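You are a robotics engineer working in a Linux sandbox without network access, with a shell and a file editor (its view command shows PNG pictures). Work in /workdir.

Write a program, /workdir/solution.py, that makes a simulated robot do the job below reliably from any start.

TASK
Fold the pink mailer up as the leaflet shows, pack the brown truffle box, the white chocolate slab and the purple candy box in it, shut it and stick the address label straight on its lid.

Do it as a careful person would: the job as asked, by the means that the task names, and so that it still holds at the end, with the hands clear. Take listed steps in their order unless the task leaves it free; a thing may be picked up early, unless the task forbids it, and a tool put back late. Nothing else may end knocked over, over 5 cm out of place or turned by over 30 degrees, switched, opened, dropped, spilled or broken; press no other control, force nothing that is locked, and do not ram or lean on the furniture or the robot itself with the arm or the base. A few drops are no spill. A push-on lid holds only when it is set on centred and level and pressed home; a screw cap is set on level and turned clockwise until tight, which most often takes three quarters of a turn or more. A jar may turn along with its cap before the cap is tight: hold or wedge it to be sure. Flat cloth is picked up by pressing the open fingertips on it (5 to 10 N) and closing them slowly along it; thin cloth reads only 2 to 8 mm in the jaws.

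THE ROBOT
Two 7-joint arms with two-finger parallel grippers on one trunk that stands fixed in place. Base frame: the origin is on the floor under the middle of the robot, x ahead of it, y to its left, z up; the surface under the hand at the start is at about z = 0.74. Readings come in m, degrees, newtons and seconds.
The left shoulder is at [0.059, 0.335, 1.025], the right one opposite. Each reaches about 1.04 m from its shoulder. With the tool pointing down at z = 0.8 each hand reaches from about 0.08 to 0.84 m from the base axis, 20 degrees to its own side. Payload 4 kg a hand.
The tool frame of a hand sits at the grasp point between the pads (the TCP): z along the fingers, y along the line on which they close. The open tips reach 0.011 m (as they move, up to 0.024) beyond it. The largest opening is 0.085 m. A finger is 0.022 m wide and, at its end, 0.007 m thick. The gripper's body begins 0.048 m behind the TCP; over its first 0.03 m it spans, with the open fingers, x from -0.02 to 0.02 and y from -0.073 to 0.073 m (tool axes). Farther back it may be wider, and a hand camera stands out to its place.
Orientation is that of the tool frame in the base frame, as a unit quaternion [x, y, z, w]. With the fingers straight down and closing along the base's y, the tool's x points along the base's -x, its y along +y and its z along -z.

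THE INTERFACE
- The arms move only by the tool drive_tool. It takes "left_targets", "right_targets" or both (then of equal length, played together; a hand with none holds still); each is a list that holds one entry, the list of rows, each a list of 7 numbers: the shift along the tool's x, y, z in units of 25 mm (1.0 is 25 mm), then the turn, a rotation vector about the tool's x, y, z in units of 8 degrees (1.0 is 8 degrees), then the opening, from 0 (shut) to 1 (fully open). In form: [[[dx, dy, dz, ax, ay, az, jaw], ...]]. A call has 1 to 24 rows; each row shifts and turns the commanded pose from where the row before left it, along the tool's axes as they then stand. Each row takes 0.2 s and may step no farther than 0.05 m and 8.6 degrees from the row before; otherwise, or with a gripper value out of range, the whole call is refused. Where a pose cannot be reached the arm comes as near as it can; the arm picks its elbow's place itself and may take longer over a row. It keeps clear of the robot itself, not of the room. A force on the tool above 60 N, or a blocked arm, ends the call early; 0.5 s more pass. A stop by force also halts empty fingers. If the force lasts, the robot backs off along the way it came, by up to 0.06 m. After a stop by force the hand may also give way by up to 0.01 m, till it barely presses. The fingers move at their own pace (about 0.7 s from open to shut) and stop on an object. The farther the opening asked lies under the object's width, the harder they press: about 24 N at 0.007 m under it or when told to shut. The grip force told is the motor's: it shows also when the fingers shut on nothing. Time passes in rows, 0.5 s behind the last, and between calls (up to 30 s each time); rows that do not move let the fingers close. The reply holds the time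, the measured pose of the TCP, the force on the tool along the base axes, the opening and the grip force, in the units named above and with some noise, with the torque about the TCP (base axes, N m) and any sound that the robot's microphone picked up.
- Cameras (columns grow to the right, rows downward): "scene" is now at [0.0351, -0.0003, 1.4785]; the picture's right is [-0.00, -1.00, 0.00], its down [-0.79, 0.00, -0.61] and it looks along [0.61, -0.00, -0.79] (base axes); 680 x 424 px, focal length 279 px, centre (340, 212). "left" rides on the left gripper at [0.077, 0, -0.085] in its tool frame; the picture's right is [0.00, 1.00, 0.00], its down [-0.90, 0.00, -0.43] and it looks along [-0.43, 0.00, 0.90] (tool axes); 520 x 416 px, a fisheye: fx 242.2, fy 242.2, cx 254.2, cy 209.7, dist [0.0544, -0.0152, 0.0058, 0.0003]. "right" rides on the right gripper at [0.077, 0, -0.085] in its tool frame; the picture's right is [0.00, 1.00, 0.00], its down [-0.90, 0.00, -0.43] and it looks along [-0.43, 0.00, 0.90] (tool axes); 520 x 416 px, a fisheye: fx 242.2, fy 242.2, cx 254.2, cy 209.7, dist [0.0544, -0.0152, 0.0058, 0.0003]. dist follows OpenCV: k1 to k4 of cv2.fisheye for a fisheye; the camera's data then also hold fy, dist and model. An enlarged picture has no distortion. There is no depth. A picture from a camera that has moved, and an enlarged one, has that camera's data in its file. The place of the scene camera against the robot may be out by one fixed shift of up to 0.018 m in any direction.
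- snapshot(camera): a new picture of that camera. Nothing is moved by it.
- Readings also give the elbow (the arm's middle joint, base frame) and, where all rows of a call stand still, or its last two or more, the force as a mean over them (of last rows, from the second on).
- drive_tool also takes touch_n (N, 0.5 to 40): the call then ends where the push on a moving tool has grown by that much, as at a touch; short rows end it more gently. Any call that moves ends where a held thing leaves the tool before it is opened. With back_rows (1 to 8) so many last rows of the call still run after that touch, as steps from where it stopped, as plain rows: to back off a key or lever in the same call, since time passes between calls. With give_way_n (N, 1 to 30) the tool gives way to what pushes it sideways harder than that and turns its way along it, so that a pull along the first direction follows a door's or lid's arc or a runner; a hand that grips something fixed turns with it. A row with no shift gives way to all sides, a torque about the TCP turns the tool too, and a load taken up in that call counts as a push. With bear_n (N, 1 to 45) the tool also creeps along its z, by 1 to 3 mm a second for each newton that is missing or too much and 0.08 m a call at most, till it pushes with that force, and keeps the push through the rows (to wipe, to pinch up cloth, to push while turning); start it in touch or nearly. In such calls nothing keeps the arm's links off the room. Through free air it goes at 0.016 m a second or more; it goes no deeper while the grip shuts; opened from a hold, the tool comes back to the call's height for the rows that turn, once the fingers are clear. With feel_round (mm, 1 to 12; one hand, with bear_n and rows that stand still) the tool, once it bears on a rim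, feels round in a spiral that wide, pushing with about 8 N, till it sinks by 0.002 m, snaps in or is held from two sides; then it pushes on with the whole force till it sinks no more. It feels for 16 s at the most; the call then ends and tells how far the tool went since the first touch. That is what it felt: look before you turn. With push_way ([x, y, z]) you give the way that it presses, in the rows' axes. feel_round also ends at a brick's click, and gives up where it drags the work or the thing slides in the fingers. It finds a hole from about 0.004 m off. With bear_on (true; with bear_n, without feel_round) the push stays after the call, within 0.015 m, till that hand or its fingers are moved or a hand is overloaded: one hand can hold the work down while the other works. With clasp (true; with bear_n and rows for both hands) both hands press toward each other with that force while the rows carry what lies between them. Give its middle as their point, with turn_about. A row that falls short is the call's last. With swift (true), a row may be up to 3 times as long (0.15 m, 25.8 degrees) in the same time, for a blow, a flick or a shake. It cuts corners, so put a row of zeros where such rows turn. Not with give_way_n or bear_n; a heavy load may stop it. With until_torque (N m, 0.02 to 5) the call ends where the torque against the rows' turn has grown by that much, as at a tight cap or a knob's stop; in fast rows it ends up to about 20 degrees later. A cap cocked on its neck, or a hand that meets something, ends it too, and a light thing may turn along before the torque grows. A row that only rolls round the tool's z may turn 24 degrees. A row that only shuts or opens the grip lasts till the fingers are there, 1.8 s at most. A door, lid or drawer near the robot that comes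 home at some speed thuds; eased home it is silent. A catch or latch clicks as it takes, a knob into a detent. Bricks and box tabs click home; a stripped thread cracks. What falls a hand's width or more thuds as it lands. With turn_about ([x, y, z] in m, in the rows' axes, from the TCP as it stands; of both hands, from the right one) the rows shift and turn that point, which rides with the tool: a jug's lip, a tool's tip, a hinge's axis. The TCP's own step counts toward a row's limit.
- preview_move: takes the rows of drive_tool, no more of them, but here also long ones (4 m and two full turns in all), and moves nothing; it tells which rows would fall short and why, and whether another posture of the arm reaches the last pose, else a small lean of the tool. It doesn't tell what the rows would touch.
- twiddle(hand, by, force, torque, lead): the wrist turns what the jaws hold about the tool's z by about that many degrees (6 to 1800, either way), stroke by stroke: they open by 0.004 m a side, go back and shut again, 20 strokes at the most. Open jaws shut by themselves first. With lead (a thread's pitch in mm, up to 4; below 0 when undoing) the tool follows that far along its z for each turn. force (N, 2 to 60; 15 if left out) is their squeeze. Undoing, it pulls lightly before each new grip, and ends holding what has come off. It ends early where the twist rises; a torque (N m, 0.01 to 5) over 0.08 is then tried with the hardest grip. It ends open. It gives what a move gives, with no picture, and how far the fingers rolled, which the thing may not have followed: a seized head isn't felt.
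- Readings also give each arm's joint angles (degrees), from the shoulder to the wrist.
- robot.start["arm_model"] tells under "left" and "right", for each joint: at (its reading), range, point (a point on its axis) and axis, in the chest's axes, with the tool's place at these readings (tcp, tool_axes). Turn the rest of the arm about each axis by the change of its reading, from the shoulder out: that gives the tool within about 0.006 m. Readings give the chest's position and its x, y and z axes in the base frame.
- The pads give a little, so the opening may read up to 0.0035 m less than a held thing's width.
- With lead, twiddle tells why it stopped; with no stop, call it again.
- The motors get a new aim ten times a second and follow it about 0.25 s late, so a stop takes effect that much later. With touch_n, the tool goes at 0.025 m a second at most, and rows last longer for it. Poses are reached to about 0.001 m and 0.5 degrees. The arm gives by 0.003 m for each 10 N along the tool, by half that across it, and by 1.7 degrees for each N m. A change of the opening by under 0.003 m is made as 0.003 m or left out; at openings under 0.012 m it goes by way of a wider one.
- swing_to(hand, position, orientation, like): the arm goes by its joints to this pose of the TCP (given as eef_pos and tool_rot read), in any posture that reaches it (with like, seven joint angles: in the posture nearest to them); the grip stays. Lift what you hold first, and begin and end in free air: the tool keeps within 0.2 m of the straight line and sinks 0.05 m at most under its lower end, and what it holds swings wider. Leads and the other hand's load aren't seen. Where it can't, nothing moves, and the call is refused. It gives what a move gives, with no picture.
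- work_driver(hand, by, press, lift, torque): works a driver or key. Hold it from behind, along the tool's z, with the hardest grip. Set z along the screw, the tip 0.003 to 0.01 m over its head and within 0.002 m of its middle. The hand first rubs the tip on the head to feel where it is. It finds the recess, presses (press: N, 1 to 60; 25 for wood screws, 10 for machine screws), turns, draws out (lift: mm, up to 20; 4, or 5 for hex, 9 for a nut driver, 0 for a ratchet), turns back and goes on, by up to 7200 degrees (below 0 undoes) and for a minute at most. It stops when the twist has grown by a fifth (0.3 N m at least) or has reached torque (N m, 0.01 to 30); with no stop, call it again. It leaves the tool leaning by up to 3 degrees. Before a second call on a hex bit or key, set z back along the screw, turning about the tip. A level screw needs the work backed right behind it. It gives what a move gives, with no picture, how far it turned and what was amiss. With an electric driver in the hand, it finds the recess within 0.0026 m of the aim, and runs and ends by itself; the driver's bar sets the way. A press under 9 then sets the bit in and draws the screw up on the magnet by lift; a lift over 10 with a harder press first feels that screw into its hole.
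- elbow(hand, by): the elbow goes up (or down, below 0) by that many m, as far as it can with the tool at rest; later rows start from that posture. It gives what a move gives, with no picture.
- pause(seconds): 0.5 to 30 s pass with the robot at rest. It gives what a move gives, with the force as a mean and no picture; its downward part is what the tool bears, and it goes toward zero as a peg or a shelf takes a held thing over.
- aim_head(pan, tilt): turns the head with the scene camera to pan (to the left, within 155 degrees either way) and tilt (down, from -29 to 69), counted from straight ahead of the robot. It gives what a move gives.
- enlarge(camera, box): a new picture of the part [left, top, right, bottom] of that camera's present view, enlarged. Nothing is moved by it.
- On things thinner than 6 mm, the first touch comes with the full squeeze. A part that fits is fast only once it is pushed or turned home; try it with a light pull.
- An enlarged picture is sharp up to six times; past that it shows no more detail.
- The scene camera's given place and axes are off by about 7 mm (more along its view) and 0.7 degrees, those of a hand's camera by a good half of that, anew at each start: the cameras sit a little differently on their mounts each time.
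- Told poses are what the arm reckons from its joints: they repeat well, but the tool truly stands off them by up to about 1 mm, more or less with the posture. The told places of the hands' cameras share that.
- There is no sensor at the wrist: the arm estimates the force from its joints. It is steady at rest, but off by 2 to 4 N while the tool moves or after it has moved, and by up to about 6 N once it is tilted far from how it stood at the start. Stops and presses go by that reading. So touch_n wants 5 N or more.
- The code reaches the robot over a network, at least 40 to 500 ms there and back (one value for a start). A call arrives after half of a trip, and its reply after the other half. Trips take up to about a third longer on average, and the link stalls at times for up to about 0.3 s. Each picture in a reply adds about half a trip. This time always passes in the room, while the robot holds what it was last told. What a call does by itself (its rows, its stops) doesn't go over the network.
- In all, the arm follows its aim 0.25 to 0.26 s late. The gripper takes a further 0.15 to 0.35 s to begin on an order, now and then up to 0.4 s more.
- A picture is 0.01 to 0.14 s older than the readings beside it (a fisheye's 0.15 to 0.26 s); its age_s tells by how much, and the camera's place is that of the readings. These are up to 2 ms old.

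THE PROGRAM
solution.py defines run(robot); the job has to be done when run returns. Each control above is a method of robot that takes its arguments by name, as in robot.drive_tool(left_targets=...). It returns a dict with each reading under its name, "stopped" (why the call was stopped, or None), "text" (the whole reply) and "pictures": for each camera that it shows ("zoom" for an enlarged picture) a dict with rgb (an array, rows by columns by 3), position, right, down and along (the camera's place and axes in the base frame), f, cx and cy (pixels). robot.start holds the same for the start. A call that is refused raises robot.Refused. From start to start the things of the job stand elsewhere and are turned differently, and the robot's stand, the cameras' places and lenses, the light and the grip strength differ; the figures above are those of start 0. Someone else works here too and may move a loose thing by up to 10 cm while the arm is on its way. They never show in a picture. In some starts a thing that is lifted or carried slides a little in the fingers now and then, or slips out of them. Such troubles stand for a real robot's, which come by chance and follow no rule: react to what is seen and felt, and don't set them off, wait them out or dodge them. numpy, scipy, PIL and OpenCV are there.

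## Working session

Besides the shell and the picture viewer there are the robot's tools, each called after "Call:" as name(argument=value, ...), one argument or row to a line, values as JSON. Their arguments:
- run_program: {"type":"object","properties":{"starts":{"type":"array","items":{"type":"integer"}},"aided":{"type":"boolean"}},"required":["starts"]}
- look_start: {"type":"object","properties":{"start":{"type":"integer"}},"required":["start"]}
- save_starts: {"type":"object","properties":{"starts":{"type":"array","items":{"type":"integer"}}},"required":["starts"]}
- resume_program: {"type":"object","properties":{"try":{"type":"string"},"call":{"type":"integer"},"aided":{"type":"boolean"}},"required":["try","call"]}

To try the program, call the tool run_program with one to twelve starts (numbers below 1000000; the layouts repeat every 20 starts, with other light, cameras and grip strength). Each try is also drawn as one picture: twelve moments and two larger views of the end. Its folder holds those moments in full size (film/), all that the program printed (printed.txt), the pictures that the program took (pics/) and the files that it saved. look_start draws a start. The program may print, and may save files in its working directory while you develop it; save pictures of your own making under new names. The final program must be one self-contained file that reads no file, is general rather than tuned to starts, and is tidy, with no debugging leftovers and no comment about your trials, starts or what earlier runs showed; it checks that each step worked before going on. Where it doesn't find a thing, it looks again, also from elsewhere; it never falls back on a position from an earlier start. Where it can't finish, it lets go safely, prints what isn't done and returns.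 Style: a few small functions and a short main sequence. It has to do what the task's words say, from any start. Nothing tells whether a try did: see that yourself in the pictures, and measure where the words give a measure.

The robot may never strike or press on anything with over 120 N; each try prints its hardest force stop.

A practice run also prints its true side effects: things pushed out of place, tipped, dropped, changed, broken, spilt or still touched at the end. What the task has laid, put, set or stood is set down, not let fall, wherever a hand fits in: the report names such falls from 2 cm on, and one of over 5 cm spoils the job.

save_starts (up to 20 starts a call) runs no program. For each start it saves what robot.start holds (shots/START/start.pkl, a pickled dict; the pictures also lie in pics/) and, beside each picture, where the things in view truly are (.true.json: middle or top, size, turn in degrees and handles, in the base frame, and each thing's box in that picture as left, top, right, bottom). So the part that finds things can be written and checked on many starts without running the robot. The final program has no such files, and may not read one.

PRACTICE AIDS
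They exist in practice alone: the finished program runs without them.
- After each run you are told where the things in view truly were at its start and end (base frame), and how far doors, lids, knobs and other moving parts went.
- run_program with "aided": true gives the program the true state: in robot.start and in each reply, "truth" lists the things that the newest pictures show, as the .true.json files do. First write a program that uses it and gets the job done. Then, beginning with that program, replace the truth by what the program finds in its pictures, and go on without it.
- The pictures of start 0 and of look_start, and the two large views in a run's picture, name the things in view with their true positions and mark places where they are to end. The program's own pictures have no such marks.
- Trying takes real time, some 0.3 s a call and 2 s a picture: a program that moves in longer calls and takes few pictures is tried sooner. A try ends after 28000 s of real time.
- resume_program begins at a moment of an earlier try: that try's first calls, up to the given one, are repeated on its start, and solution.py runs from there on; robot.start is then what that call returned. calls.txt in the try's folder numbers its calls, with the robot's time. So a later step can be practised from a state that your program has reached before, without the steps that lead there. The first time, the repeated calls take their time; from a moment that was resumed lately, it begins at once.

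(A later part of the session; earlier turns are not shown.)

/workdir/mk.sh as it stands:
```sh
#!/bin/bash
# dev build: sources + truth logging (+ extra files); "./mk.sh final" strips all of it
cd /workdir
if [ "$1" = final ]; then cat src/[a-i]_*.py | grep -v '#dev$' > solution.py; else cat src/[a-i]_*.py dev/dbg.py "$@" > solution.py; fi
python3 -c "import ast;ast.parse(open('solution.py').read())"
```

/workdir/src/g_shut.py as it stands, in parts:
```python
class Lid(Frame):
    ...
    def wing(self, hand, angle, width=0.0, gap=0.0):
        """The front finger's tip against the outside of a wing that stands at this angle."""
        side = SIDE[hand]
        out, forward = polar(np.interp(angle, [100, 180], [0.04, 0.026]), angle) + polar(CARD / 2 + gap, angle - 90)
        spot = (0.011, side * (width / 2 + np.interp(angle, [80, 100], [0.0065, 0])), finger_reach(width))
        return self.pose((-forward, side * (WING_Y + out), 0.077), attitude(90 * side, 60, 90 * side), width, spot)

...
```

```bash
cd /workdir && sed -n 900,1443p solution.py
```

```text
    arms.go(hand, at(0.115, 0.16, 0.1, 40, 85), at(0.115, 0.125, 0.065, 43, 85), at(0.115, 0.11, 0.022, 43, 85))
    arms.go(hand, *[behind(1, t) for t in np.linspace(-20, 172, 10)])
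    arms.go(hand, *stay(behind(1, 168), 2.6), *[behind(1, t) for t in (120, 90, 60)], at(0, 0.16, 0.045, 25), at(-0.1, 0.165, 0.035, 20))
    arms.go(hand, *[behind(-1, t) for t in np.linspace(-35, 160, 10)])
    arms.go(hand, *stay(behind(-1, 160), 2.2), *[behind(-1, t) for t in (120, 90, 60)], at(0, 0.15, 0.05, 22))
    scene.folds.update({hand + " front ear": (88, 4), hand + " back ear": (88, 4)})


def raise_side(arms, scene, hand):
    """Takes a side panel up by its edge and creases its outer wall."""
    box = take_edge(arms, scene, hand, hand + " inner", side_crease(hand, HALF_Y + OUTER + RIM), INNER, 0.009, 48)

    def swung(wall, panel):
        return Hinge(box, *side_crease(hand)).pinch(panel, INNER - 0.028, 0, polar(OUTER + RIM - 0.004 * min(1, wall / 30), wall))
    arms.go(hand, *[swung(t, np.interp(t, [0, 45, 90], [48, 82, 94])) for t in np.linspace(0, 88, 11)[1:]],
            *stay(swung(88, 94), 1.0), swung(75, 86), swung(60, 76), *jaws(0.03))
    arms.go(hand, arms.backed(hand, 0.045))
    scene.folds.update({hand + " outer": (52, 8), hand + " inner": (17, 8)})


def straighten_back(arms, scene):
    """Nudges the back wall upright: while it leans out, its ear stands in the way of the side wall's rim."""
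    def finger(x, y, z, lean=56, toward=72):
        return scene.box.pose((x, y, z), attitude(0, lean, toward), 0, (0.011, 0, TIP))
    way = [finger(0.05, 0.22, 0.15, 35, 80), finger(0.105, 0.18, 0.12), finger(0.095, 0.075, 0.105)]
    arms.fly({"left": way})
    arms.go("left", *stay(finger(HALF_X + 0.0055, 0.075, 0.105), 0.6), step=0.006)
    arms.fly({"left": way[::-1]})
    scene.folds["back"] = (87, 3)


def roll_side(arms, box, hand):
    """Rolls a raised side wall over the ears and squeezes it; tells whether it lies double."""
    outer = Hinge(box, *side_crease(hand))
    arms.go(hand, outer.at((0.1, 0.14), 20, 0), outer.at((0.12, 0.07), 45, 0), outer.behind(35, 52, 0.008))

    def inner_pad(*way):
        return [outer.pad((x, z), lean, 0, width, -1) for x, z, lean, width in way]
    arms.go(hand, *[outer.behind(t, np.interp(t, [40, 90], [52, 20])) for t in (45, 55, 65, 75, 85, 90)],
            *inner_pad((0.007, 0.06, 22, 0.012), (0.007, 0.066, 22, 0.03), (0.007, 0.072, 22, 0.045), (0.007, 0.076, 22, 0.05),
                       (0.007, 0.078, 22, 0.05)))
    arms.go(hand, *inner_pad((-0.008, 0.088, 26, 0.05), (-0.025, 0.088, 30, 0.05), (-0.038, 0.076, 30, 0.05),
                             (-0.042, 0.062, 22, 0.049), (-0.041, 0.044, 13, 0.045), (-0.036, 0.027, 5, 0.039),
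                             (-0.032, 0.014, 0, 0.035)), step=0.01)
    for start in (0.035, 0.026, 0.022):
        # the fingers rise as they shut, which lifts the tabs over the floor
        arms.go(hand, *[outer.at((0.002 - max(width, 0.011) / 2, z), 0, width) for width, z in
                        zip(np.linspace(start, 0, 7), np.linspace(0.014, 0.028, 7))], outer.at((-RIM / 2, 0.028), 0, 0),
                *stay(outer.at((-RIM / 2, 0.021), 0, 0), 0.4))
        if arms.holds(hand, DOUBLE - 0.001):
            return True
        arms.go(hand, *jaws(0.028, 0.6), outer.at((-0.012, 0.014), 0, 0.028))
    return False


def latch_side(arms, box, hand):
    """Guides the rolled wall between the fingers and presses on its rim with the palm; tells whether both tabs click."""
    def leant(z, width):
        return side_grip(box, hand, width, 0.03, z, 40)
    arms.go(hand, *jaws(0.015, 0.4), side_grip(box, hand, 0.015, 0.005, 0.026, 20))
    for width, depth in ((0.0095, 0.001), (0.0095, -0.005), (0.0088, -0.006), (0.0099, -0.006), (0.008, -0.006)):
        arms.go(hand, *stay(leant(0.028, 0.015), 0.6), *stay(leant(0.026, width), 0.8),
                *[leant(z, width) for z in np.linspace(0.016, depth, 5)], leant(depth, width))
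        if arms.clicks >= 2:
            break
    arms.go(hand, leant(0.024, None), *jaws(0.025, 0.4), side_grip(box, hand, 0.025))
    return arms.clicks >= 2


def fold_side(arms, scene, hand):
    """Folds one side wall over its ears and locks it; leaves the hand astride it."""
    arms.clicks = 0
    fold_ears(arms, scene, hand)
    raise_side(arms, scene, hand)
    if hand == "left":
        straighten_back(arms, scene)
    box = scene.approach(hand, MAILER, lambda box: {hand: Hinge(box, *side_crease(hand)).at((0.1, 0.14), 20, 0)})
    for attempt in range(3):
        if roll_side(arms, box, hand) and latch_side(arms, box, hand):
            scene.folds.update({f"{hand} {panel}": (90, 0) for panel in ("outer", "rim", "inner", "front ear", "back ear")})
            return scene.folds.update({"front": (89.5, 0), "back": (89, 1)})
        arms.go(hand, *jaws(0.03, 0.6), arms.shifted(hand, (0, 0, 0.11)))
    raise Failed(f"the {hand} wall does not lock")


def fold_box(arms, scene):
    raise_front(arms, scene)
    raise_back(arms, scene)
    take_front(arms, scene)
    fold_side(arms, scene, "left")
    take_side(arms, scene)
    fold_side(arms, scene, "right")
    release(arms, scene.box, "right")
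    arms.fly({"right": [parked("right")]})
    goal = scene.middle
    arms.go("left", side_grip(scene.box), side_grip(goal), raised(side_grip(goal), -0.009), step=0.03)
    scene.places[MAILER] = goal
    release(arms, goal, "left")


ITEM_X = 0.004                        # the items lie side by side across the mailer, clear of where the flap goes in
CLEAR_OF_TUCKS = (-0.048, -0.07), (0.06, 0.07)
PACK_ROOM = [(-0.1, -0.135, 0.11, 0.175)]
GRIPS = [(14, 0), (21, 0), (28, 0), (14, 0.012), (21, 0.012), (28, 0.012), (14, -0.012), (21, -0.012)]  # lean, shift along the item


def item_grip(item, grip, width, up=0.0):
    """The left hand astride an item, its fingertips just over what that lies on."""
    lean, along = grip
    return item.pose((along, 0, 0.0012 + 0.011 * np.sin(np.radians(lean)) + up), attitude(0, lean, 180), width, (0, 0, finger_reach(0.04)))


def beside(box, width=None):
    """Where the left hand passes between the items and the open mailer."""
    return box.pose((-0.01, 0.22, 0.15), attitude(0, 5, 180), width)


def over(box):
    return box.pose((-0.02, 0, 0.16), attitude(0, 12, 180), OPEN)


def look_in(arms, scene):
    """Takes the left hand up from where it is and over the open mailer, and looks in."""
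    _, y, z = scene.box.local(arms.aim["left"][0])
    via = [arms.shifted("left", (0, 0, max(0, 0.14 - z))), *[beside(scene.box)] * int(y > 0.2)]
    scene.approach("left", MAILER, lambda box: {"left": over(box)}, *via)
    return scene.latest


def crowding(scene, name, point):
    """By how much an item at a point lies too near for the open hand: to the mailer with its wings, and to another item."""
    x, y, _ = scene.box.local(point)
    from_mailer = min(np.hypot(max(abs(x) - HALF_X, 0), max(abs(y) - HALF_Y, 0)), np.hypot(x - HALF_X, max(abs(y) - 0.135, 0)))
    from_items = min(np.linalg.norm(scene.places[each].origin - point) for each in ITEMS if each != name)
    return max(0, 0.07 - from_mailer), max(0, 0.085 - from_items)


def awkward(scene, pose):
    """How hard a pose is for the left hand: by its reach, its roll and its camera's nearness to the raised lid."""
    x, y, _ = scene.box.local(pose[0] + pose[1] @ (0.08, 0, -0.125))
    from_lid = np.hypot(max(abs(x - 0.07) - 0.02, 0), max(abs(y) - 0.135, 0))
    roll = split_attitude("left", pose[1])[1]
    return (10 * strain("left", wrist_at(raised(pose, 0.06)), 0.36, 0.66) + 10 * max(0, 0.07 - from_lid)
            + 0.0005 * abs(roll) + 0.03 * max(-5 - roll, roll - 230, 0))


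def ways_round(item):
    return [Frame(item.origin, item.yaw + flip) for flip in (0, 180)]


def choose_grip(scene, name):
    """The way round and the grip in which an item is easy to take, clear of the other items."""
    others = scene.footprints(name)

    def cost(choice):
        place, (lean, along) = choice
        from_others = (abs(place.local(others)[:, :2] - (along - 0.003, 0)) - (0.015, 0.04)).max(axis=1).min()
        return awkward(scene, item_grip(*choice, 0)) + 40 * max(0, 0.004 - from_others) + 0.004 * lean + 5 * abs(along)
    return min(((place, grip) for place in ways_round(scene.places[name]) for grip in GRIPS), key=cost)


def take_item(arms, scene, name):
    """Picks an item up across its width; gives the grip if it holds it."""
    width = ITEMS[name][1]
    scene.places[name], grip = choose_grip(scene, name)
    item = scene.approach("left", name, lambda item: {"left": item_grip(item, grip, OPEN, 0.12)}, beside(scene.box, OPEN))
    if crowding(scene, name, item.origin)[0] > 0.007:
        return None
    arms.go("left", item_grip(item, grip, width + 0.013, 0.035))
    there = scene.spot(scene.view("left"), name) and scene.places[name].near(item, 0.008, 8)
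    if there and arms.go("left", item_grip(item, grip, None, 0.025), item_grip(item, grip, None), touch_n=10):
        arms.go("left", *jaws(width - 0.008, 1.0))
        if arms.holds("left", width) and arms.go("left", *[item_grip(item, grip, None, up) for up in (0.005, 0.02, 0.12)], carrying=True):
            return grip
    arms.go("left", *jaws(width + 0.013, 0.4), item_grip(item, grip, None, 0.12))


def true_grip(arms, view, name, grip):
    """The grip on the held item as a view shows it: the item may have slid along in the fingers."""
    p, R, _ = item_grip(HOME, grip, 0)
    top = Frame((0, 0, 0), 0)
    top.R = arms.rot("left") @ R.T
    top.origin = arms.tip("left") + top.R @ ((0, 0, ITEMS[name][2]) - p)
    score, seen = match_print(view, PRINTS[name], top, (-2, 0, 2, 178, 180, 182), 75)
    return grip[0], grip[1] - top.local(seen.origin)[0] * (score > 0.55)


def put_item(arms, scene, name, grip, y):
    """Sets the held item down on the mailer's floor; tells whether it was held all the way."""
    width, box = ITEMS[name][1], scene.box
    if not arms.go("left", beside(box), carrying=True):
        return False
    seen = scene.approach("left", MAILER, lambda box: {"left": beside(box)})
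    box = box if seen.near(box, 0.007, 2) else seen       # the look from above was the sharper one
    scene.places[MAILER], grip = box, true_grip(arms, scene.latest, name, grip)
    spot = Frame(box.point(ITEM_X, y, CARD), box.yaw)
    way = [box.pose((-0.02, 0.1, 0.13), attitude(0, grip[0], 180)), *[item_grip(spot, grip, None, up) for up in (0.09, 0.05, 0.025)]]
    if not (arms.holds("left", width) and arms.go("left", *way, carrying=True)):
        return False
    arms.go("left", item_grip(spot, grip, None, -0.001), touch_n=8, carrying=True)
    held = arms.holds("left", width)
    arms.go("left", *jaws(width + 0.007), item_grip(spot, grip, None, 0.035))
    return held


def push_item(arms, box, name, y):
    """Pushes an item from near the middle of the floor out to one side."""
    def finger(y, z):
        return box.pose((ITEM_X, y, z), attitude(0, 14, 180), 0)
    side = np.sign(y)
    arms.go("left", *stay(finger(-0.018 * side, 0.04), 1.6), finger(-0.018 * side, 0.009))
    arms.go("left", finger(y - side * (ITEMS[name][1] / 2 + 0.0098), 0.009), finger(0.01 * side, 0.012), finger(0, 0.04), step=0.012)


def drag_item(arms, scene, name, y):
    """Slides a packed item to a place across the floor, and straightens it, with a fingertip on its top."""
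    box, item = scene.box, scene.places[name]
    start = box.local(item.origin) * (1, 1, 0)
    way, outmost = (ITEM_X, y, 0) - start, vec(start[0], max(start[1], y, key=abs), 0)
    grip = start + np.clip(outmost, (-0.025, -0.055, 0), (0.025, 0.055, 0)) - outmost
    end = grip + way * (1 + 0.003 / max(0.003, np.linalg.norm(way)))
    toward, twist = -np.copysign(148, outmost[1]), np.clip(wrap(box.yaw - item.yaw, 180), -30, 30) / 2

    def finger(p, z, roll):
        return box.pose((*p[:2], z), attitude(roll, 22, toward), 0)
    arms.go("left", *stay(finger(grip + 0.02 * unit(toward), 0.14, -twist), 0.6), finger(grip, 0.06, -twist))
    arms.go("left", finger(grip, 0.045, -twist), finger(grip, 0.012, -twist), touch_n=6)
    z = box.local(arms.aim["left"][0])[2] - 0.006
    arms.go("left", finger(grip, z, -twist), finger(end, z, twist), finger(end, z + 0.025, twist), step=0.012)
    scene.spot(look_in(arms, scene), name)


def move_mailer(arms, scene, goal):
    """Takes the open mailer by its left wall and slides it, with what is in it, to a place."""
    def grip(box, width=0.0, z=0.036):
        return side_grip(box, width=width, z=z)
    look_in(arms, scene)
    box, moving = scene.box, [MAILER, *scene.packed()]
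    arms.go("left", *stay(grip(box, 0.03, 0.14), 0.4), grip(box, 0.03), *stay(grip(box), 1.0))
    if arms.holds("left", DOUBLE):
        arms.go("left", grip(goal), grip(goal), step=0.02)
        for name in moving:
            scene.places[name] = Frame(goal.point(*box.local(scene.places[name].origin)), scene.places[name].yaw + goal.yaw - box.yaw)
    arms.go("left", *jaws(0.025, 0.6), arms.backed("left", 0.1))
    look_in(arms, scene)


def push_clear(arms, scene, name):
    """Pushes an item that lies too near another one lengthwise into the open."""
    item, behind, others = scene.places[name], -ITEMS[name][0] / 2 - 0.022, scene.footprints(name)

    def fingers(place, far, up):
        return item_grip(place, (14, behind + far), 0.012, up)

    def cost(choice):
        place, far = choice
        x, y, _ = place.local(others).T
        in_lane = ((abs(y) < 0.018) & (x > behind - 0.015) & (x < far)).any()
        crowded = sum(crowding(scene, name, place.point(far, 0, 0))) + crowding(scene, name, place.point(behind, 0, 0))[0]
        return (far + 0.2 * in_lane + 8 * crowded + 8 * max(0, scene.off_board(place.point(far, 0, 0)) + 0.04)
                + max(awkward(scene, fingers(place, at, 0)) for at in (0, far)))
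    place, far = min(((place, far) for place in ways_round(item) for far in (0.03, 0.05, 0.07, 0.09)), key=cost)
    arms.fly({"left": [beside(scene.box, 0.012), fingers(place, 0, 0.15)]})
    if arms.go("left", fingers(place, 0, 0.035)) and arms.go("left", fingers(place, 0, 0.005), touch_n=8):
        arms.go("left", fingers(place, far + 0.011, 0.005), fingers(place, far, 0.005), step=0.012)
        scene.places[name] = Frame(place.point(far, 0, 0), item.yaw)
    arms.go("left", arms.shifted("left", (0, 0, 0.12)))


def make_room(arms, scene, name):
    """Parts an item from the mailer, or from another item, if it lies too near for the hand."""
    by_mailer, by_item = crowding(scene, name, scene.places[name].origin)
    if by_mailer:
        move_mailer(arms, scene, roomy(scene, PACK_ROOM, *scene.box.origin[:2], 0, poses=[("left", over(HOME))]))
    elif by_item:
        push_clear(arms, scene, name)


def pack_item(arms, scene, name, y):
    """Brings an item into the mailer, and to a place across its floor."""
    for attempt in range(6):
        if attempt:
            make_room(arms, scene, name)
        grip = take_item(arms, scene, name)
        if grip and put_item(arms, scene, name, grip, 0.018 * np.sign(y)) and y:
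            push_item(arms, scene.box, name, y)
        scene.places[name] = Frame((*arms.tip("left")[:2], scene.top), scene.places[name].yaw)
        if not scene.spot(look_in(arms, scene), name):
            scene.seek("left", name)
        if name in scene.packed():
            break
    else:
        raise Failed(f"the {name} cannot be got into the mailer")
    for attempt in range(4):
        if not scene.places[name].near(Frame(scene.box.point(ITEM_X, y, 0), scene.box.yaw), 0.009, 10):
            drag_item(arms, scene, name, y)


def in_the_way(scene, name):
    """Whether a packed item lies where a wing or the flap has to go."""
    edges = scene.box.local(scene.footprint(name))[:, :2]
    return (edges < CLEAR_OF_TUCKS[0]).any() or (edges > CLEAR_OF_TUCKS[1]).any()


def pack(arms, scene):
    """Packs the items with room for the fingers between them, then closes them up clear of the lid's wings."""
    look_in(arms, scene)
    for name, y in ((TRUFFLES, -0.055), (SLAB, 0.057), (CANDY, 0)):
        pack_item(arms, scene, name, y)
    if not scene.box.near(scene.middle, 0.025, 8):
        move_mailer(arms, scene, scene.middle)
    for attempt in range(8):
        if not all([scene.spot(scene.latest, name) and name in scene.packed() for name in ITEMS]):
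            look_in(arms, scene)
            continue
        astray = [(name, y) for name, y in ((SLAB, 0.042), (TRUFFLES, -0.042), (CANDY, 0)) if in_the_way(scene, name)]
        if not astray:
            return
        drag_item(arms, scene, *astray[0])
    raise Failed("the items are not all seen in the mailer, clear of its lid")


class Lid(Frame):
    """The lid, tilted forward from upright: z runs up it from its hinge, x out of its outer face."""

    def __init__(self, box, tilt):
        super().__init__(box.point(HALF_X + 0.001, 0, BACK + CARD / 2), box.yaw)
        self.R = self.R @ turn((0, 1, 0), -tilt)

    def edge_grip(self, width, back=0.0):
        """The left hand round the lid's edge, from beyond its flat wing."""
        R = attitude(90, 60, 90)
        return self.pose(vec(0, WING_Y - 0.018, 0.076) - back * R[:, 2], R, width)

    def flap_grip(self, angle, width, back=0.0):
        R = turn((0, 1, 0), -angle) @ attitude(-90, 6, -90)
        up, forward = polar(0.022, angle)
        return self.pose(vec(-forward, 0, LID + up) - back * R[:, 2], R, width)

    def wing(self, hand, angle, width=0.0, gap=0.0):
        """The front finger's tip against the outside of a wing that stands at this angle."""
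        side = SIDE[hand]
        out, forward = polar(np.interp(angle, [100, 180], [0.04, 0.026]), angle) + polar(CARD / 2 + gap, angle - 90)
        spot = (0.011, side * (width / 2 + np.interp(angle, [80, 100], [0.0065, 0])), finger_reach(width))
        return self.pose((-forward, side * (WING_Y + out), 0.077), attitude(90 * side, 60, 90 * side), width, spot)

    def fork(self, hand="left", width=0.016, back=0.0):
        """A hand round the lid and its bent wing, whose spring holds the lid against the outer finger."""
        R = attitude(90 * SIDE[hand], 60, 90 * SIDE[hand])
        return self.pose(vec(-max(width - CARD, 0.002) / 2, SIDE[hand] * (WING_Y - 0.018), 0.068) - back * R[:, 2], R, width)

    def bending(self, hand):
        """The way on which a hand takes the wing on its side round, till it has it and the lid between its fingers."""
        return [self.wing(hand, 0, 0.05, 0.012), *[self.wing(hand, t, np.interp(t, [105, 144], [0.05, 0.026])) for t in (*range(0, 121, 15), 132, 144)]]

    def flap(self, angle, lean, radius=0.04, gap=0.0):
        """The right hand's shut tip against the outside of the flap; its wrist leans forward from the lid's plane."""
        up, forward = polar(radius, angle) + polar(CARD / 2 + gap, angle - 90)
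        edge = np.interp(angle - lean, [75, 105], [0.011, -0.011])
        return self.pose((-forward, 0.042, LID + up), turn((0, 1, 0), -lean) @ attitude(0, 6, -90), 0, (edge, 0, TIP))

    def top(self, gap):
        """The right hand's shut tip on the lid, near its free edge."""
        return self.point(CARD / 2, -0.005, 0.09) + (0, 0, gap + 0.002), attitude(self.yaw, 8, self.yaw - 90), 0


def take_lid(arms, box):
    """Pinches the lid by its left edge and presses the mailer down by it."""
    lid = Lid(box, 0)
    arms.fly({"left": [box.pose((-0.02, 0.2, 0.19), attitude(50, 35, 90), 0.04), lid.edge_grip(0.04, 0.18)]})
    arms.swing("left", lid.edge_grip(0.04, 0.18), ELBOW_OUT)
    arms.go("left", lid.edge_grip(0.04, 0.04), lid.edge_grip(0.03), *stay(lid.edge_grip(0), 1.0), raised(lid.edge_grip(0), -0.006))
    if not arms.holds("left", CARD):
        raise Failed("no hold on the lid")


def crease_flap(arms, box):
    lid = Lid(box, 0)
    arms.fly({"right": [lid.flap_grip(10, 0, 0.12), raised(lid.flap(-10, 0, 0.045, 0.004), 0.025)]})
    arms.go("right", *[lid.flap(t, np.interp(t, [60, 110], [0, 10]), 0.045)
                       for t in (-10, 10, 25, 40, 55, 70, 85, 100, 110, 110, 110, 110, 85, 60, 35)])


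def crease_wing(arms, box):
    """Squeezes the right wing onto the lid for a moment, from where it springs back to a right angle."""
    lid = Lid(box, 0)
    way = [box.pose((0.05, -0.06, 0.26), attitude(-60, 30, -90), 0.05), box.pose((0.095, -0.175, 0.165), attitude(-90, 60, -90))]
    arms.fly({"right": way})
    arms.go("right", *lid.bending("right"), lid.fork("right"), *stay(lid.fork("right", 0), 0.6))
    squeezed = arms.holds("right", 2 * CARD)
    arms.go("right", lid.fork("right"), *lid.bending("right")[:5:-1], lid.wing("right", 75, 0.05, 0.02))
    if not squeezed:
        raise Failed("the right wing does not fold in")


def fork_lid(arms, box):
    """Steadies the lid by its flap, while the left hand lets go of it and takes it again with its wing bent in."""
    lid = Lid(box, 0)
    arms.fly({"right": [box.pose((-0.01, -0.12, 0.22), attitude(-90, 35, -110), 0.05), lid.flap_grip(38, 0.05, 0.06)]})
    arms.go("right", lid.flap_grip(38, 0.05), *stay(lid.flap_grip(38, 0), 1.0))
    if not arms.holds("right", CARD):
        raise Failed("no hold on the flap")
    arms.move({"left": [*stay(lid.edge_grip(0.02), 0.8), lid.edge_grip(0.02, 0.1), box.pose((0.095, 0.175, 0.165), attitude(90, 60, 90), 0.05)],
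               "right": [raised(lid.flap_grip(38, 0), -0.005)]})
    arms.go("left", *lid.bending("left"), *stay(lid.fork(), 0.4))
    arms.go("right", lid.flap_grip(38, 0), *jaws(0.04, 0.6), lid.flap_grip(38, 0.04, 0.06))


def lower_lid(arms, box):
    """Lowers the lid till both wings are between the side walls; the firm grip is brief, as it deepens the wing's crease."""
    arms.fly({"right": [box.pose((-0.01, -0.12, 0.22), attitude(-90, 35, -110), 0), Lid(box, 0).wing("right", 80, 0, 0.02)]})
    tilts = (0, 0, *range(0, 49, 6))
    arms.move({"left": [*[Lid(box, t).fork(width=0) for t in tilts], Lid(box, 48).fork()], "right": [Lid(box, t).wing("right", 99) for t in tilts]})
    arms.go("right", Lid(box, 48).wing("right", 90, 0, 0.015), Lid(box, 48).wing("right", 80, 0, 0.025))


def tuck_flap(arms, box):
    """Bends the flap in and lowers the lid till the flap's edge is behind the front wall."""
    lid = Lid(box, 48)
    arms.fly({"right": [box.pose((-0.03, -0.11, 0.17), attitude(-50, 30, -90), 0), raised(lid.flap(40, -32), 0.025)]})
    arms.go("right", *[lid.flap(t, -28, np.interp(t, [70, 120], [0.04, 0.032])) for t in (40, 55, 70, 85, 100, 110, 120)])
    steps = ((54, 120, 0.031), (60, 120, 0.029), (65, 117, 0.026), (69, 112, 0.022))
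    arms.move({"left": [Lid(box, t).fork() for t, _, _ in steps], "right": [Lid(box, t).flap(angle, 18 - t, radius) for t, angle, radius in steps]})


def press_lid(arms, box):
    """Takes the lid over from the left hand and presses it home; tells whether it went all the way."""
    lid = Lid(box, 68)
    arms.go("right", lid.flap(100, -52, 0.016, 0.004), raised(lid.flap(100, -56, 0.016, 0.004), 0.035), lid.top(0.02), lid.top(0.003), lid.top(0))
    arms.go("left", *[lid.fork(back=back) for back in (0, 0.008, 0.016, 0.024, 0.032, 0.05)],
            box.pose((-0.02, 0.14, 0.12), attitude(60, 50, 100)), box.pose((0, 0.18, 0.16), attitude(50, 25, 100)))
    arms.go("right", *[Lid(box, t).top(0) for t in (72, 76, 80, 84, 88, 90)], *stay(Lid(box, 90).top(-0.008), 2.0))
    home = box.local(arms.tip("right"))[2] < HEIGHT - 0.0005
    arms.go("right", *[Lid(box, 90).top(gap) for gap in (0.002, 0.03, 0.08)])
    arms.fly({"right": [parked("right")]})
    return home


def look_at_lid(scene):
    return scene.approach("left", MAILER, lambda box: {"left": viewing("left", box.point(0, 0, HEIGHT), box.yaw + 10, 0.23)})


def shut(arms, scene):
    box = scene.box
    take_lid(arms, box)
    crease_flap(arms, box)
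    crease_wing(arms, box)
    fork_lid(arms, box)
    lower_lid(arms, box)
    tuck_flap(arms, box)
    if not press_lid(arms, box):
        raise Failed("the lid does not go home")
    scene.folds.update({"lid": (91, 2), "flap": (90, 0), "left wing": (92, 0), "right wing": (92, 0)})
    look_at_lid(scene)


LABEL_SPOT = (0.002, -0.018, HEIGHT)
HOVER, DROOP, SAG = 0.045, 0.008, 15  # the pinch over the lid; the held label's middle under the pinch, and its slope
TWIST = 1.5                           # the label turns by this much as the fingers tilt to lay it


def label_grip(label, pitch, width, back=0.0, up=0.0):
    """The right hand on the label's near right corner, reaching in from the right."""
    R = attitude(-190, 90 - pitch, -100)
    return label.pose(vec(-0.02, -0.024, up) - back * R[:, 2], R, width)


def take_label(arms, scene):
    """Pinches the end of the label that juts out of the feeder, and draws it up and off."""
    label = scene.approach("right", LABEL, lambda label: {"right": viewing("right", label.origin, -180, 0.2)})
    arms.fly({"right": [raised(label_grip(label, 50, 0.02, 0.05), 0.1), label_grip(label, 10, 0.02, 0.05)]})
    arms.go("right", label_grip(label, 10, 0.02, 0.02), label_grip(label, 10, 0.02), *stay(label_grip(label, 10, 0), 1.0))
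    arms.go("right", *[label_grip(Frame(label.point(-out, 0, up), label.yaw), 10, 0)
                       for out, up in ((0.003, 0.005), (0.01, 0.012), (0.02, 0.025), (0.03, 0.06))], step=0.006)


def label_over_lid(view, box, up=0.0, sag=0.0):
    """Where a view shows the label, at a height over the lid and sagging by an angle, if it does."""
    plane = Frame(box.point(*LABEL_SPOT) + (0, 0, up), box.yaw)
    plane.R = plane.R @ turn((1, 0, 0), -sag)
    score, label = match_print(view, PRINTS[LABEL], plane, range(-40, 41), 70)
    if score > 0.55:
        return Frame((*label.origin[:2], box.origin[2] + HEIGHT), label.yaw)


def fetch_label(arms, scene):
    """Brings the label over the lid; gives the place to aim it at, allowing for how it sits in the fingers."""
    for attempt in range(3):
        take_label(arms, scene)
        scene.spot(scene.view("left"), MAILER)
        goal = Frame(scene.box.point(*LABEL_SPOT), scene.box.yaw)
        arms.go("right", label_grip(goal, 10, 0, 0, HOVER + 0.03), *stay(label_grip(goal, 10, 0, 0, HOVER), 0.6), step=0.03)
        label = label_over_lid(scene.view("left"), scene.box, HOVER - DROOP, SAG)
        if label and not label.near(goal, 0.007, 5):
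            return Frame(goal.point(*label.local(goal.origin)[:2], 0), 2 * goal.yaw - label.yaw)
        if label or arms.width("right") > 0.0002:
            return goal
        arms.fly({"right": [raised(label_grip(goal, 50, None, 0.08), 0.1), parked("right")]})
    raise Failed("the label cannot be got from the feeder")


def stick_label(arms, scene):
    """Lays the label on the lid, holds its free end down while the fingers let go, and rubs it on."""
    aim = fetch_label(arms, scene)
    aim, goal = Frame(aim.origin, aim.yaw - TWIST), Frame(scene.box.point(*LABEL_SPOT), scene.box.yaw)

    def finger(x, y, z):
        return goal.pose((x, y, z), attitude(0, 22, 90), 0)
    arms.go("right", label_grip(aim, 28, 0, 0, 0.052), *[label_grip(aim, 28, 0, 0, up) for up in (0.03, 0.018, 0.009)], step=0.006)
    arms.go("left", *stay(finger(0, 0.024, 0.06), 0.4), finger(0, 0.024, 0.012), finger(0, 0.024, -0.004))
    arms.go("right", *stay(label_grip(aim, 28, 0.008, 0, 0.012), 0.8),
            raised(label_grip(Frame(aim.point(0, -0.04, 0), aim.yaw), 28, None), 0.012), step=0.004)
    arms.fly({"right": [goal.pose((-0.02, -0.15, 0.08), attitude(-180, 40, -90)), parked("right")]})
    arms.go("left", finger(0, -0.03, -0.004), *[finger(x, y, z) for x in (-0.015, 0.015) for y, z in
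                                                ((-0.03, 0.01), (0.028, 0.01), (0.028, -0.004), (-0.03, -0.004))],
            finger(0.015, -0.03, 0.04), step=0.015)
    box = look_at_lid(scene)
    label = label_over_lid(scene.latest, box)
    if not (label and label.near(Frame(box.point(*LABEL_SPOT), box.yaw), 0.02, 8)):
        raise Failed("the label is not seen straight on the lid")


def stand_clear(arms, scene):
    """Sets down what a hand still carries, lets go, and takes both hands up and aside."""
    for hand in HANDS:
        if arms.read[hand + "_gripper_force"] > 5 and arms.width(hand) > 0.025:
            arms.go(hand, arms.shifted(hand, (0, 0, -0.3)), touch_n=6, carrying=True)
        if scene.aloft(arms.aim[hand])[0][2] > arms.aim[hand][0][2] + 0.06:
            arms.go(hand, *jaws(min(OPEN, arms.width(hand) + 0.014)), arms.backed(hand, 0.06))
        arms.fly({hand: [scene.aloft(arms.aim[hand]), scene.aloft(parked(hand))]})


def run(robot):
    arms = Arms(robot)
    scene = Scene(arms)
    steps = [("fold the mailer", fold_box), ("pack it", pack), ("shut it", shut), ("stick the label on", stick_label)]
    try:
        scene.survey()
        while steps:
            steps[0][1](arms, scene)
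            steps.pop(0)
    except (Failed, robot.Refused) as trouble:
        print(f"Stopped: {trouble}. Not done: {', '.join(what for what, _ in steps)}.")
    stand_clear(arms, scene)
```

```bash
cd /workdir && python3 - <<'E'
p='src/g_shut.py'
s=open(p).read()
old='''        return [self.wing(hand, 0, 0.05, 0.012), *[self.wing(hand, t, np.interp(t, [105, 144], [0.05, 0.026])) for t in (*range(0, 121, 15), 132, 144)]]'''
new='''        return [self.wing(hand, 0, 0.05, 0.012),
                *[self.wing(hand, t, np.interp(t, [105, 144], [0.05, 0.026])) for t in (*range(0, 121, 15), 132, 144)]]'''
assert old in s
open(p,'w').write(s.replace(old,new))
E
./mk.sh final && awk 'length>150' solution.py | wc -l && cp solution.py old/final_063.py && rm -rf old/src_1725 && cp -r src old/src_1725
```

```text
0
```

Call:
run_program(
  starts=[1001,1010,1011,1012,1013,1014,1015,1016,1017,1018,1019],
)

```text
start 1001: the program ran to its end; ended at 549 s after 214 calls; force stops 0; side effects: none; picture: runs/063_start1001/film.png
truly, at the start (base frame, m): pink mailer middle [0.512, -0.006, 0.749], turned 139.0 degrees; brown truffle box middle [0.329, 0.265, 0.757], turned -128.0 degrees; pink mailer inside top [0.509, -0.009, 0.751], turned 139.0 degrees; white chocolate slab middle [0.459, 0.252, 0.756], turned -139.0 degrees; purple candy box middle [0.589, 0.342, 0.757], turned 131.0 degrees; address label middle [0.463, -0.34, 0.824], turned -90.0 degrees; pink mailer right front ear middle [0.482, 0.135, 0.749], turned to -0.0 degrees (shut 90.0, open 0.0); pink mailer back wall middle [0.454, -0.072, 0.749], turned to -0.0 degrees (shut 90.0, open 0.0); pink mailer lid middle [0.397, -0.137, 0.749], turned to 0.0 degrees (shut 90.0, open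 0.0); pink mailer right inner wall middle [0.366, 0.122, 0.749], turned to -0.0 degrees (shut 90.0, open 0.0); pink mailer left back ear middle [0.542, -0.147, 0.749], turned to 0.0 degrees (shut 90.0, open 0.0); parcel board middle [0.51, -0.02, 0.744], turned -90.0 degrees; pink mailer right wall top middle [0.392, 0.099, 0.749], turned to -0.0 degrees (shut 90.0, open 0.0); pink mailer left lid wing middle [0.476, -0.207, 0.749], turned to 0.0 degrees (shut 90.0, open 0.0); pink mailer right back ear middle [0.368, 0.004, 0.749], turned to 0.0 degrees (shut 90.0, open 0.0); pink mailer right lid wing middle [0.318, -0.069, 0.749], turned to 0.0 degrees (shut 90.0, open 0.0)
truly, at the end (base frame, m): pink mailer inside top [0.51, -0.036, 0.751], turned -87.0 degrees; address label middle [0.511, -0.054, 0.812], turned -86.0 degrees; label feeder middle [0.521, -0.34, 0.785], turned -90.0 degrees; red checked napkin middle [0.693, 0.513, 0.76], its own corners [[0.588, 0.536, 0.741], [0.643, 0.462, 0.741], [0.654, 0.433, 0.741], [0.805, 0.583, 0.741]], 26% lying open; pink t-shirt middle [0.666, -0.579, 0.772], its own corners (two of the hem, then the upper outer ends) [[0.67, -0.658, 0.741], [0.662, -0.586, 0.741], [0.764, -0.53, 0.741], [0.589, -0.634, 0.741]], the middle of its top edge [0.688, -0.495, 0.745], 20% lying open; pink mailer right wall top middle [0.51, -0.126, 0.812], turned to 92.0 degrees (shut 90.0, open 0.0); pink mailer right outer wall middle [0.51, -0.13, 0.781], turned to 89.6 degrees (shut 90.0, open 0.0); pink mailer right inner wall middle [0.51, -0.123, 0.781], turned to 87.3 degrees (shut 90.0, open 0.0); pink mailer right lid wing middle [0.51, -0.117, 0.787], turned to 92.4 degrees (shut 90.0, open 0.0); pink mailer left wall top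 middle [0.502, 0.054, 0.812], turned to 92.2 degrees (shut 90.0, open 0.0); pink mailer left outer wall middle [0.502, 0.057, 0.781], turned to 89.6 degrees (shut 90.0, open 0.0); pink mailer lid middle [0.506, -0.036, 0.81], turned to 91.5 degrees (shut 90.0, open 0.0); pink mailer left inner wall middle [0.502, 0.05, 0.781], turned to 87.2 degrees (shut 90.0, open 0.0); pink mailer left lid wing middle [0.504, 0.043, 0.787], turned to 97.6 degrees (shut 90.0, open 0.0); pink mailer back wall middle [0.562, -0.034, 0.781], turned to 90.9 degrees (shut 90.0, open 0.0); pink mailer front wall middle [0.449, -0.039, 0.781], turned to 89.4 degrees (shut 90.0, open 0.0)
truly, parts that move: pink mailer right front ear turns from 90 (shut) to 0 (open) degrees: -0 at the start, -0 to 159.6 on the way, 89.5 at the end; pink mailer back wall turns from 90 (shut) to 0 (open) degrees: -0 at the start, -0 to 162.3 on the way, 90.9 at the end; pink mailer lid turns from 90 (shut) to 0 (open) degrees: 0 at the start, -1.6 to 91.5 on the way, 91.5 at the end; pink mailer right inner wall turns from 90 (shut) to 0 (open) degrees: -0 at the start, -0 to 109 on the way, 87.3 at the end; pink mailer left back ear turns from 90 (shut) to 0 (open) degrees: 0 at the start, -77.2 to 167.1 on the way, 89.5 at the end; pink mailer right wall top turns from 90 (shut) to 0 (open) degrees: -0 at the start, -0 to 98.9 on the way, 92 at the end; pink mailer left lid wing turns from 90 (shut) to 0 (open) degrees: 0 at the start, -0.1 to 154.3 on the way, 97.6 at the end; pink mailer right back ear turns from 90 (shut) to 0 (open) degrees: 0 at the start, -38.9 to 171.8 on the way, 89.5 at the end

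start 1010: the program ran to its end; ended at 562 s after 224 calls; force stops 0; side effects: none; picture: runs/063_start1010/film.png
truly, at the start (base frame, m): pink mailer middle [0.465, -0.02, 0.749], turned -90.0 degrees; brown truffle box middle [0.5, 0.337, 0.757], turned -109.0 degrees; pink mailer inside top [0.469, -0.02, 0.751], turned -90.0 degrees; white chocolate slab middle [0.599, 0.275, 0.756], turned 13.0 degrees; purple candy box middle [0.373, 0.308, 0.757], turned 60.0 degrees; address label middle [0.513, -0.34, 0.824], turned -90.0 degrees; pink mailer right back ear middle [0.552, -0.135, 0.749], turned to 0.0 degrees (shut 90.0, open 0.0); pink mailer right outer wall middle [0.465, -0.145, 0.749], turned to 0.0 degrees (shut 90.0, open 0.0); pink mailer left inner wall middle [0.465, 0.174, 0.749], turned to -0.0 degrees (shut 90.0, open 0.0); pink mailer back wall middle [0.553, -0.02, 0.749], turned to -0.0 degrees (shut 90.0, open 0.0); pink mailer right wall top middle [0.465, -0.18, 0.749], turned to -0.0 degrees (shut 90.0, open 0.0); parcel board middle [0.56, -0.02, 0.744], turned -90.0 degrees; pink mailer right lid wing middle [0.64, -0.125, 0.749], turned to 0.0 degrees (shut 90.0, open 0.0); pink mailer left wall top middle [0.465, 0.14, 0.749], turned to -0.0 degrees (shut 90.0, open 0.0); pink mailer right inner wall middle [0.465, -0.214, 0.749], turned to -0.0 degrees (shut 90.0, open 0.0); pink mailer lid middle [0.639, -0.02, 0.749], turned to 0.0 degrees (shut 90.0, open 0.0)
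truly, at the end (base frame, m): pink mailer inside top [0.51, -0.022, 0.751], turned -87.0 degrees; address label middle [0.51, -0.042, 0.812], turned -88.0 degrees; label feeder middle [0.572, -0.34, 0.785], turned -90.0 degrees; pink mailer right wall top middle [0.51, -0.112, 0.812], turned to 91.8 degrees (shut 90.0, open 0.0); red checked napkin middle [0.743, 0.513, 0.76], its own corners [[0.638, 0.536, 0.741], [0.693, 0.462, 0.741], [0.704, 0.433, 0.741], [0.855, 0.583, 0.741]], 26% lying open; pink t-shirt middle [0.716, -0.579, 0.772], its own corners (two of the hem, then the upper outer ends) [[0.72, -0.658, 0.741], [0.712, -0.586, 0.741], [0.814, -0.53, 0.741], [0.639, -0.634, 0.741]], the middle of its top edge [0.738, -0.495, 0.745], 20% lying open; pink mailer right outer wall middle [0.511, -0.116, 0.781], turned to 89.6 degrees (shut 90.0, open 0.0); pink mailer right inner wall middle [0.51, -0.108, 0.781], turned to 87.6 degrees (shut 90.0, open 0.0); pink mailer right lid wing middle [0.511, -0.103, 0.787], turned to 91.4 degrees (shut 90.0, open 0.0); pink mailer left wall top middle [0.502, 0.068, 0.812], turned to 92.6 degrees (shut 90.0, open 0.0); pink mailer left outer wall middle [0.502, 0.071, 0.781], turned to 89.6 degrees (shut 90.0, open 0.0); pink mailer left inner wall middle [0.502, 0.064, 0.781], turned to 86.7 degrees (shut 90.0, open 0.0); pink mailer left front ear middle [0.47, 0.066, 0.78], turned to 89.5 degrees (shut 90.0, open 0.0); pink mailer lid middle [0.507, -0.022, 0.81], turned to 91.5 degrees (shut 90.0, open 0.0)
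truly, parts that move: pink mailer right back ear turns from 90 (shut) to 0 (open) degrees: 0 at the start, -39.7 to 172 on the way, 89.5 at the end; pink mailer right outer wall turns from 90 (shut) to 0 (open) degrees: 0 at the start, -0.1 to 90.4 on the way, 89.6 at the end; pink mailer left inner wall turns from 90 (shut) to 0 (open) degrees: -0 at the start, -0 to 110 on the way, 86.7 at the end; pink mailer back wall turns from 90 (shut) to 0 (open) degrees: -0 at the start, -0.1 to 162.5 on the way, 90.9 at the end; pink mailer right wall top turns from 90 (shut) to 0 (open) degrees: -0 at the start, -0 to 98.9 on the way, 91.8 at the end; pink mailer right lid wing turns from 90 (shut) to 0 (open) degrees: 0 at the start, 0 to 172 on the way, 91.4 at the end; pink mailer left wall top turns from 90 (shut) to 0 (open) degrees: -0 at the start, -0.8 to 98.1 on the way, 92.6 at the end; pink mailer right inner wall turns from 90 (shut) to 0 (open) degrees: -0 at the start, -0 to 108.7 on the way, 87.6 at the end

start 1011: the program ran to its end; ended at 483 s after 213 calls; force stops 0; side effects: none; picture: runs/063_start1011/film.png
truly, at the start (base frame, m): pink mailer middle [0.426, -0.143, 0.749], turned -50.0 degrees; brown truffle box middle [0.445, 0.264, 0.757], turned 51.0 degrees; pink mailer inside top [0.429, -0.14, 0.751], turned -50.0 degrees; white chocolate slab middle [0.294, 0.257, 0.756], turned -83.0 degrees; purple candy box middle [0.598, 0.162, 0.757], turned 147.0 degrees; address label middle [0.413, -0.44, 0.824], turned -90.0 degrees; pink mailer right outer wall middle [0.506, -0.239, 0.749], turned to 0.0 degrees (shut 90.0, open 0.0); pink mailer right wall top middle [0.528, -0.266, 0.749], turned to -0.0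 degrees (shut 90.0, open 0.0); pink mailer right front ear middle [0.433, -0.287, 0.749], turned to -0.0 degrees (shut 90.0, open 0.0); pink mailer right inner wall middle [0.55, -0.292, 0.749], turned to -0.0 degrees (shut 90.0, open 0.0); pink mailer right back ear middle [0.566, -0.176, 0.749], turned to 0.0 degrees (shut 90.0, open 0.0); pink mailer left lid wing middle [0.493, 0.05, 0.749], turned to 0.0 degrees (shut 90.0, open 0.0); pink mailer front wall middle [0.359, -0.199, 0.749], turned to 0.0 degrees (shut 90.0, open 0.0); parcel board middle [0.46, -0.12, 0.744], turned -90.0 degrees; label feeder middle [0.471, -0.44, 0.785], turned -90.0 degrees; pink mailer back wall middle [0.494, -0.086, 0.749], turned to -0.0 degrees (shut 90.0, open 0.0)
truly, at the end (base frame, m): pink mailer inside top [0.512, -0.116, 0.751], turned -90.0 degrees; address label middle [0.514, -0.133, 0.812], turned -89.0 degrees; label feeder middle [0.471, -0.44, 0.785], turned -90.0 degrees; pink mailer right wall top middle [0.508, -0.206, 0.812], turned to 92.6 degrees (shut 90.0, open 0.0); red checked napkin middle [0.643, 0.413, 0.76], its own corners [[0.538, 0.437, 0.741], [0.593, 0.362, 0.741], [0.604, 0.334, 0.741], [0.754, 0.483, 0.741]], 26% lying open; pink mailer right outer wall middle [0.508, -0.209, 0.781], turned to 89.6 degrees (shut 90.0, open 0.0); pink mailer right lid wing middle [0.509, -0.197, 0.787], turned to 90.0 degrees (shut 90.0, open 0.0); pink mailer right inner wall middle [0.508, -0.202, 0.781], turned to 86.7 degrees (shut 90.0, open 0.0); pink mailer lid middle [0.508, -0.116, 0.81], turned to 91.5 degrees (shut 90.0, open 0.0); pink mailer back wall middle [0.564, -0.115, 0.781], turned to 90.9 degrees (shut 90.0, open 0.0); pink mailer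 front wall middle [0.451, -0.116, 0.781], turned to 89.4 degrees (shut 90.0, open 0.0); pink mailer tuck flap middle [0.454, -0.116, 0.78], turned to 88.1 degrees (shut 90.0, open 0.0); pink t-shirt middle [0.616, -0.679, 0.772], its own corners (two of the hem, then the upper outer ends) [[0.621, -0.758, 0.741], [0.612, -0.686, 0.741], [0.714, -0.629, 0.741], [0.539, -0.734, 0.741]], the middle of its top edge [0.638, -0.595, 0.745], 20% lying open; parcel board middle [0.46, -0.12, 0.744], turned -90.0 degrees; pink mailer left wall top middle [0.507, -0.025, 0.812], turned to 90.4 degrees (shut 90.0, open 0.0); pink mailer left lid wing middle [0.508, -0.036, 0.787], turned to 95.7 degrees (shut 90.0, open 0.0)
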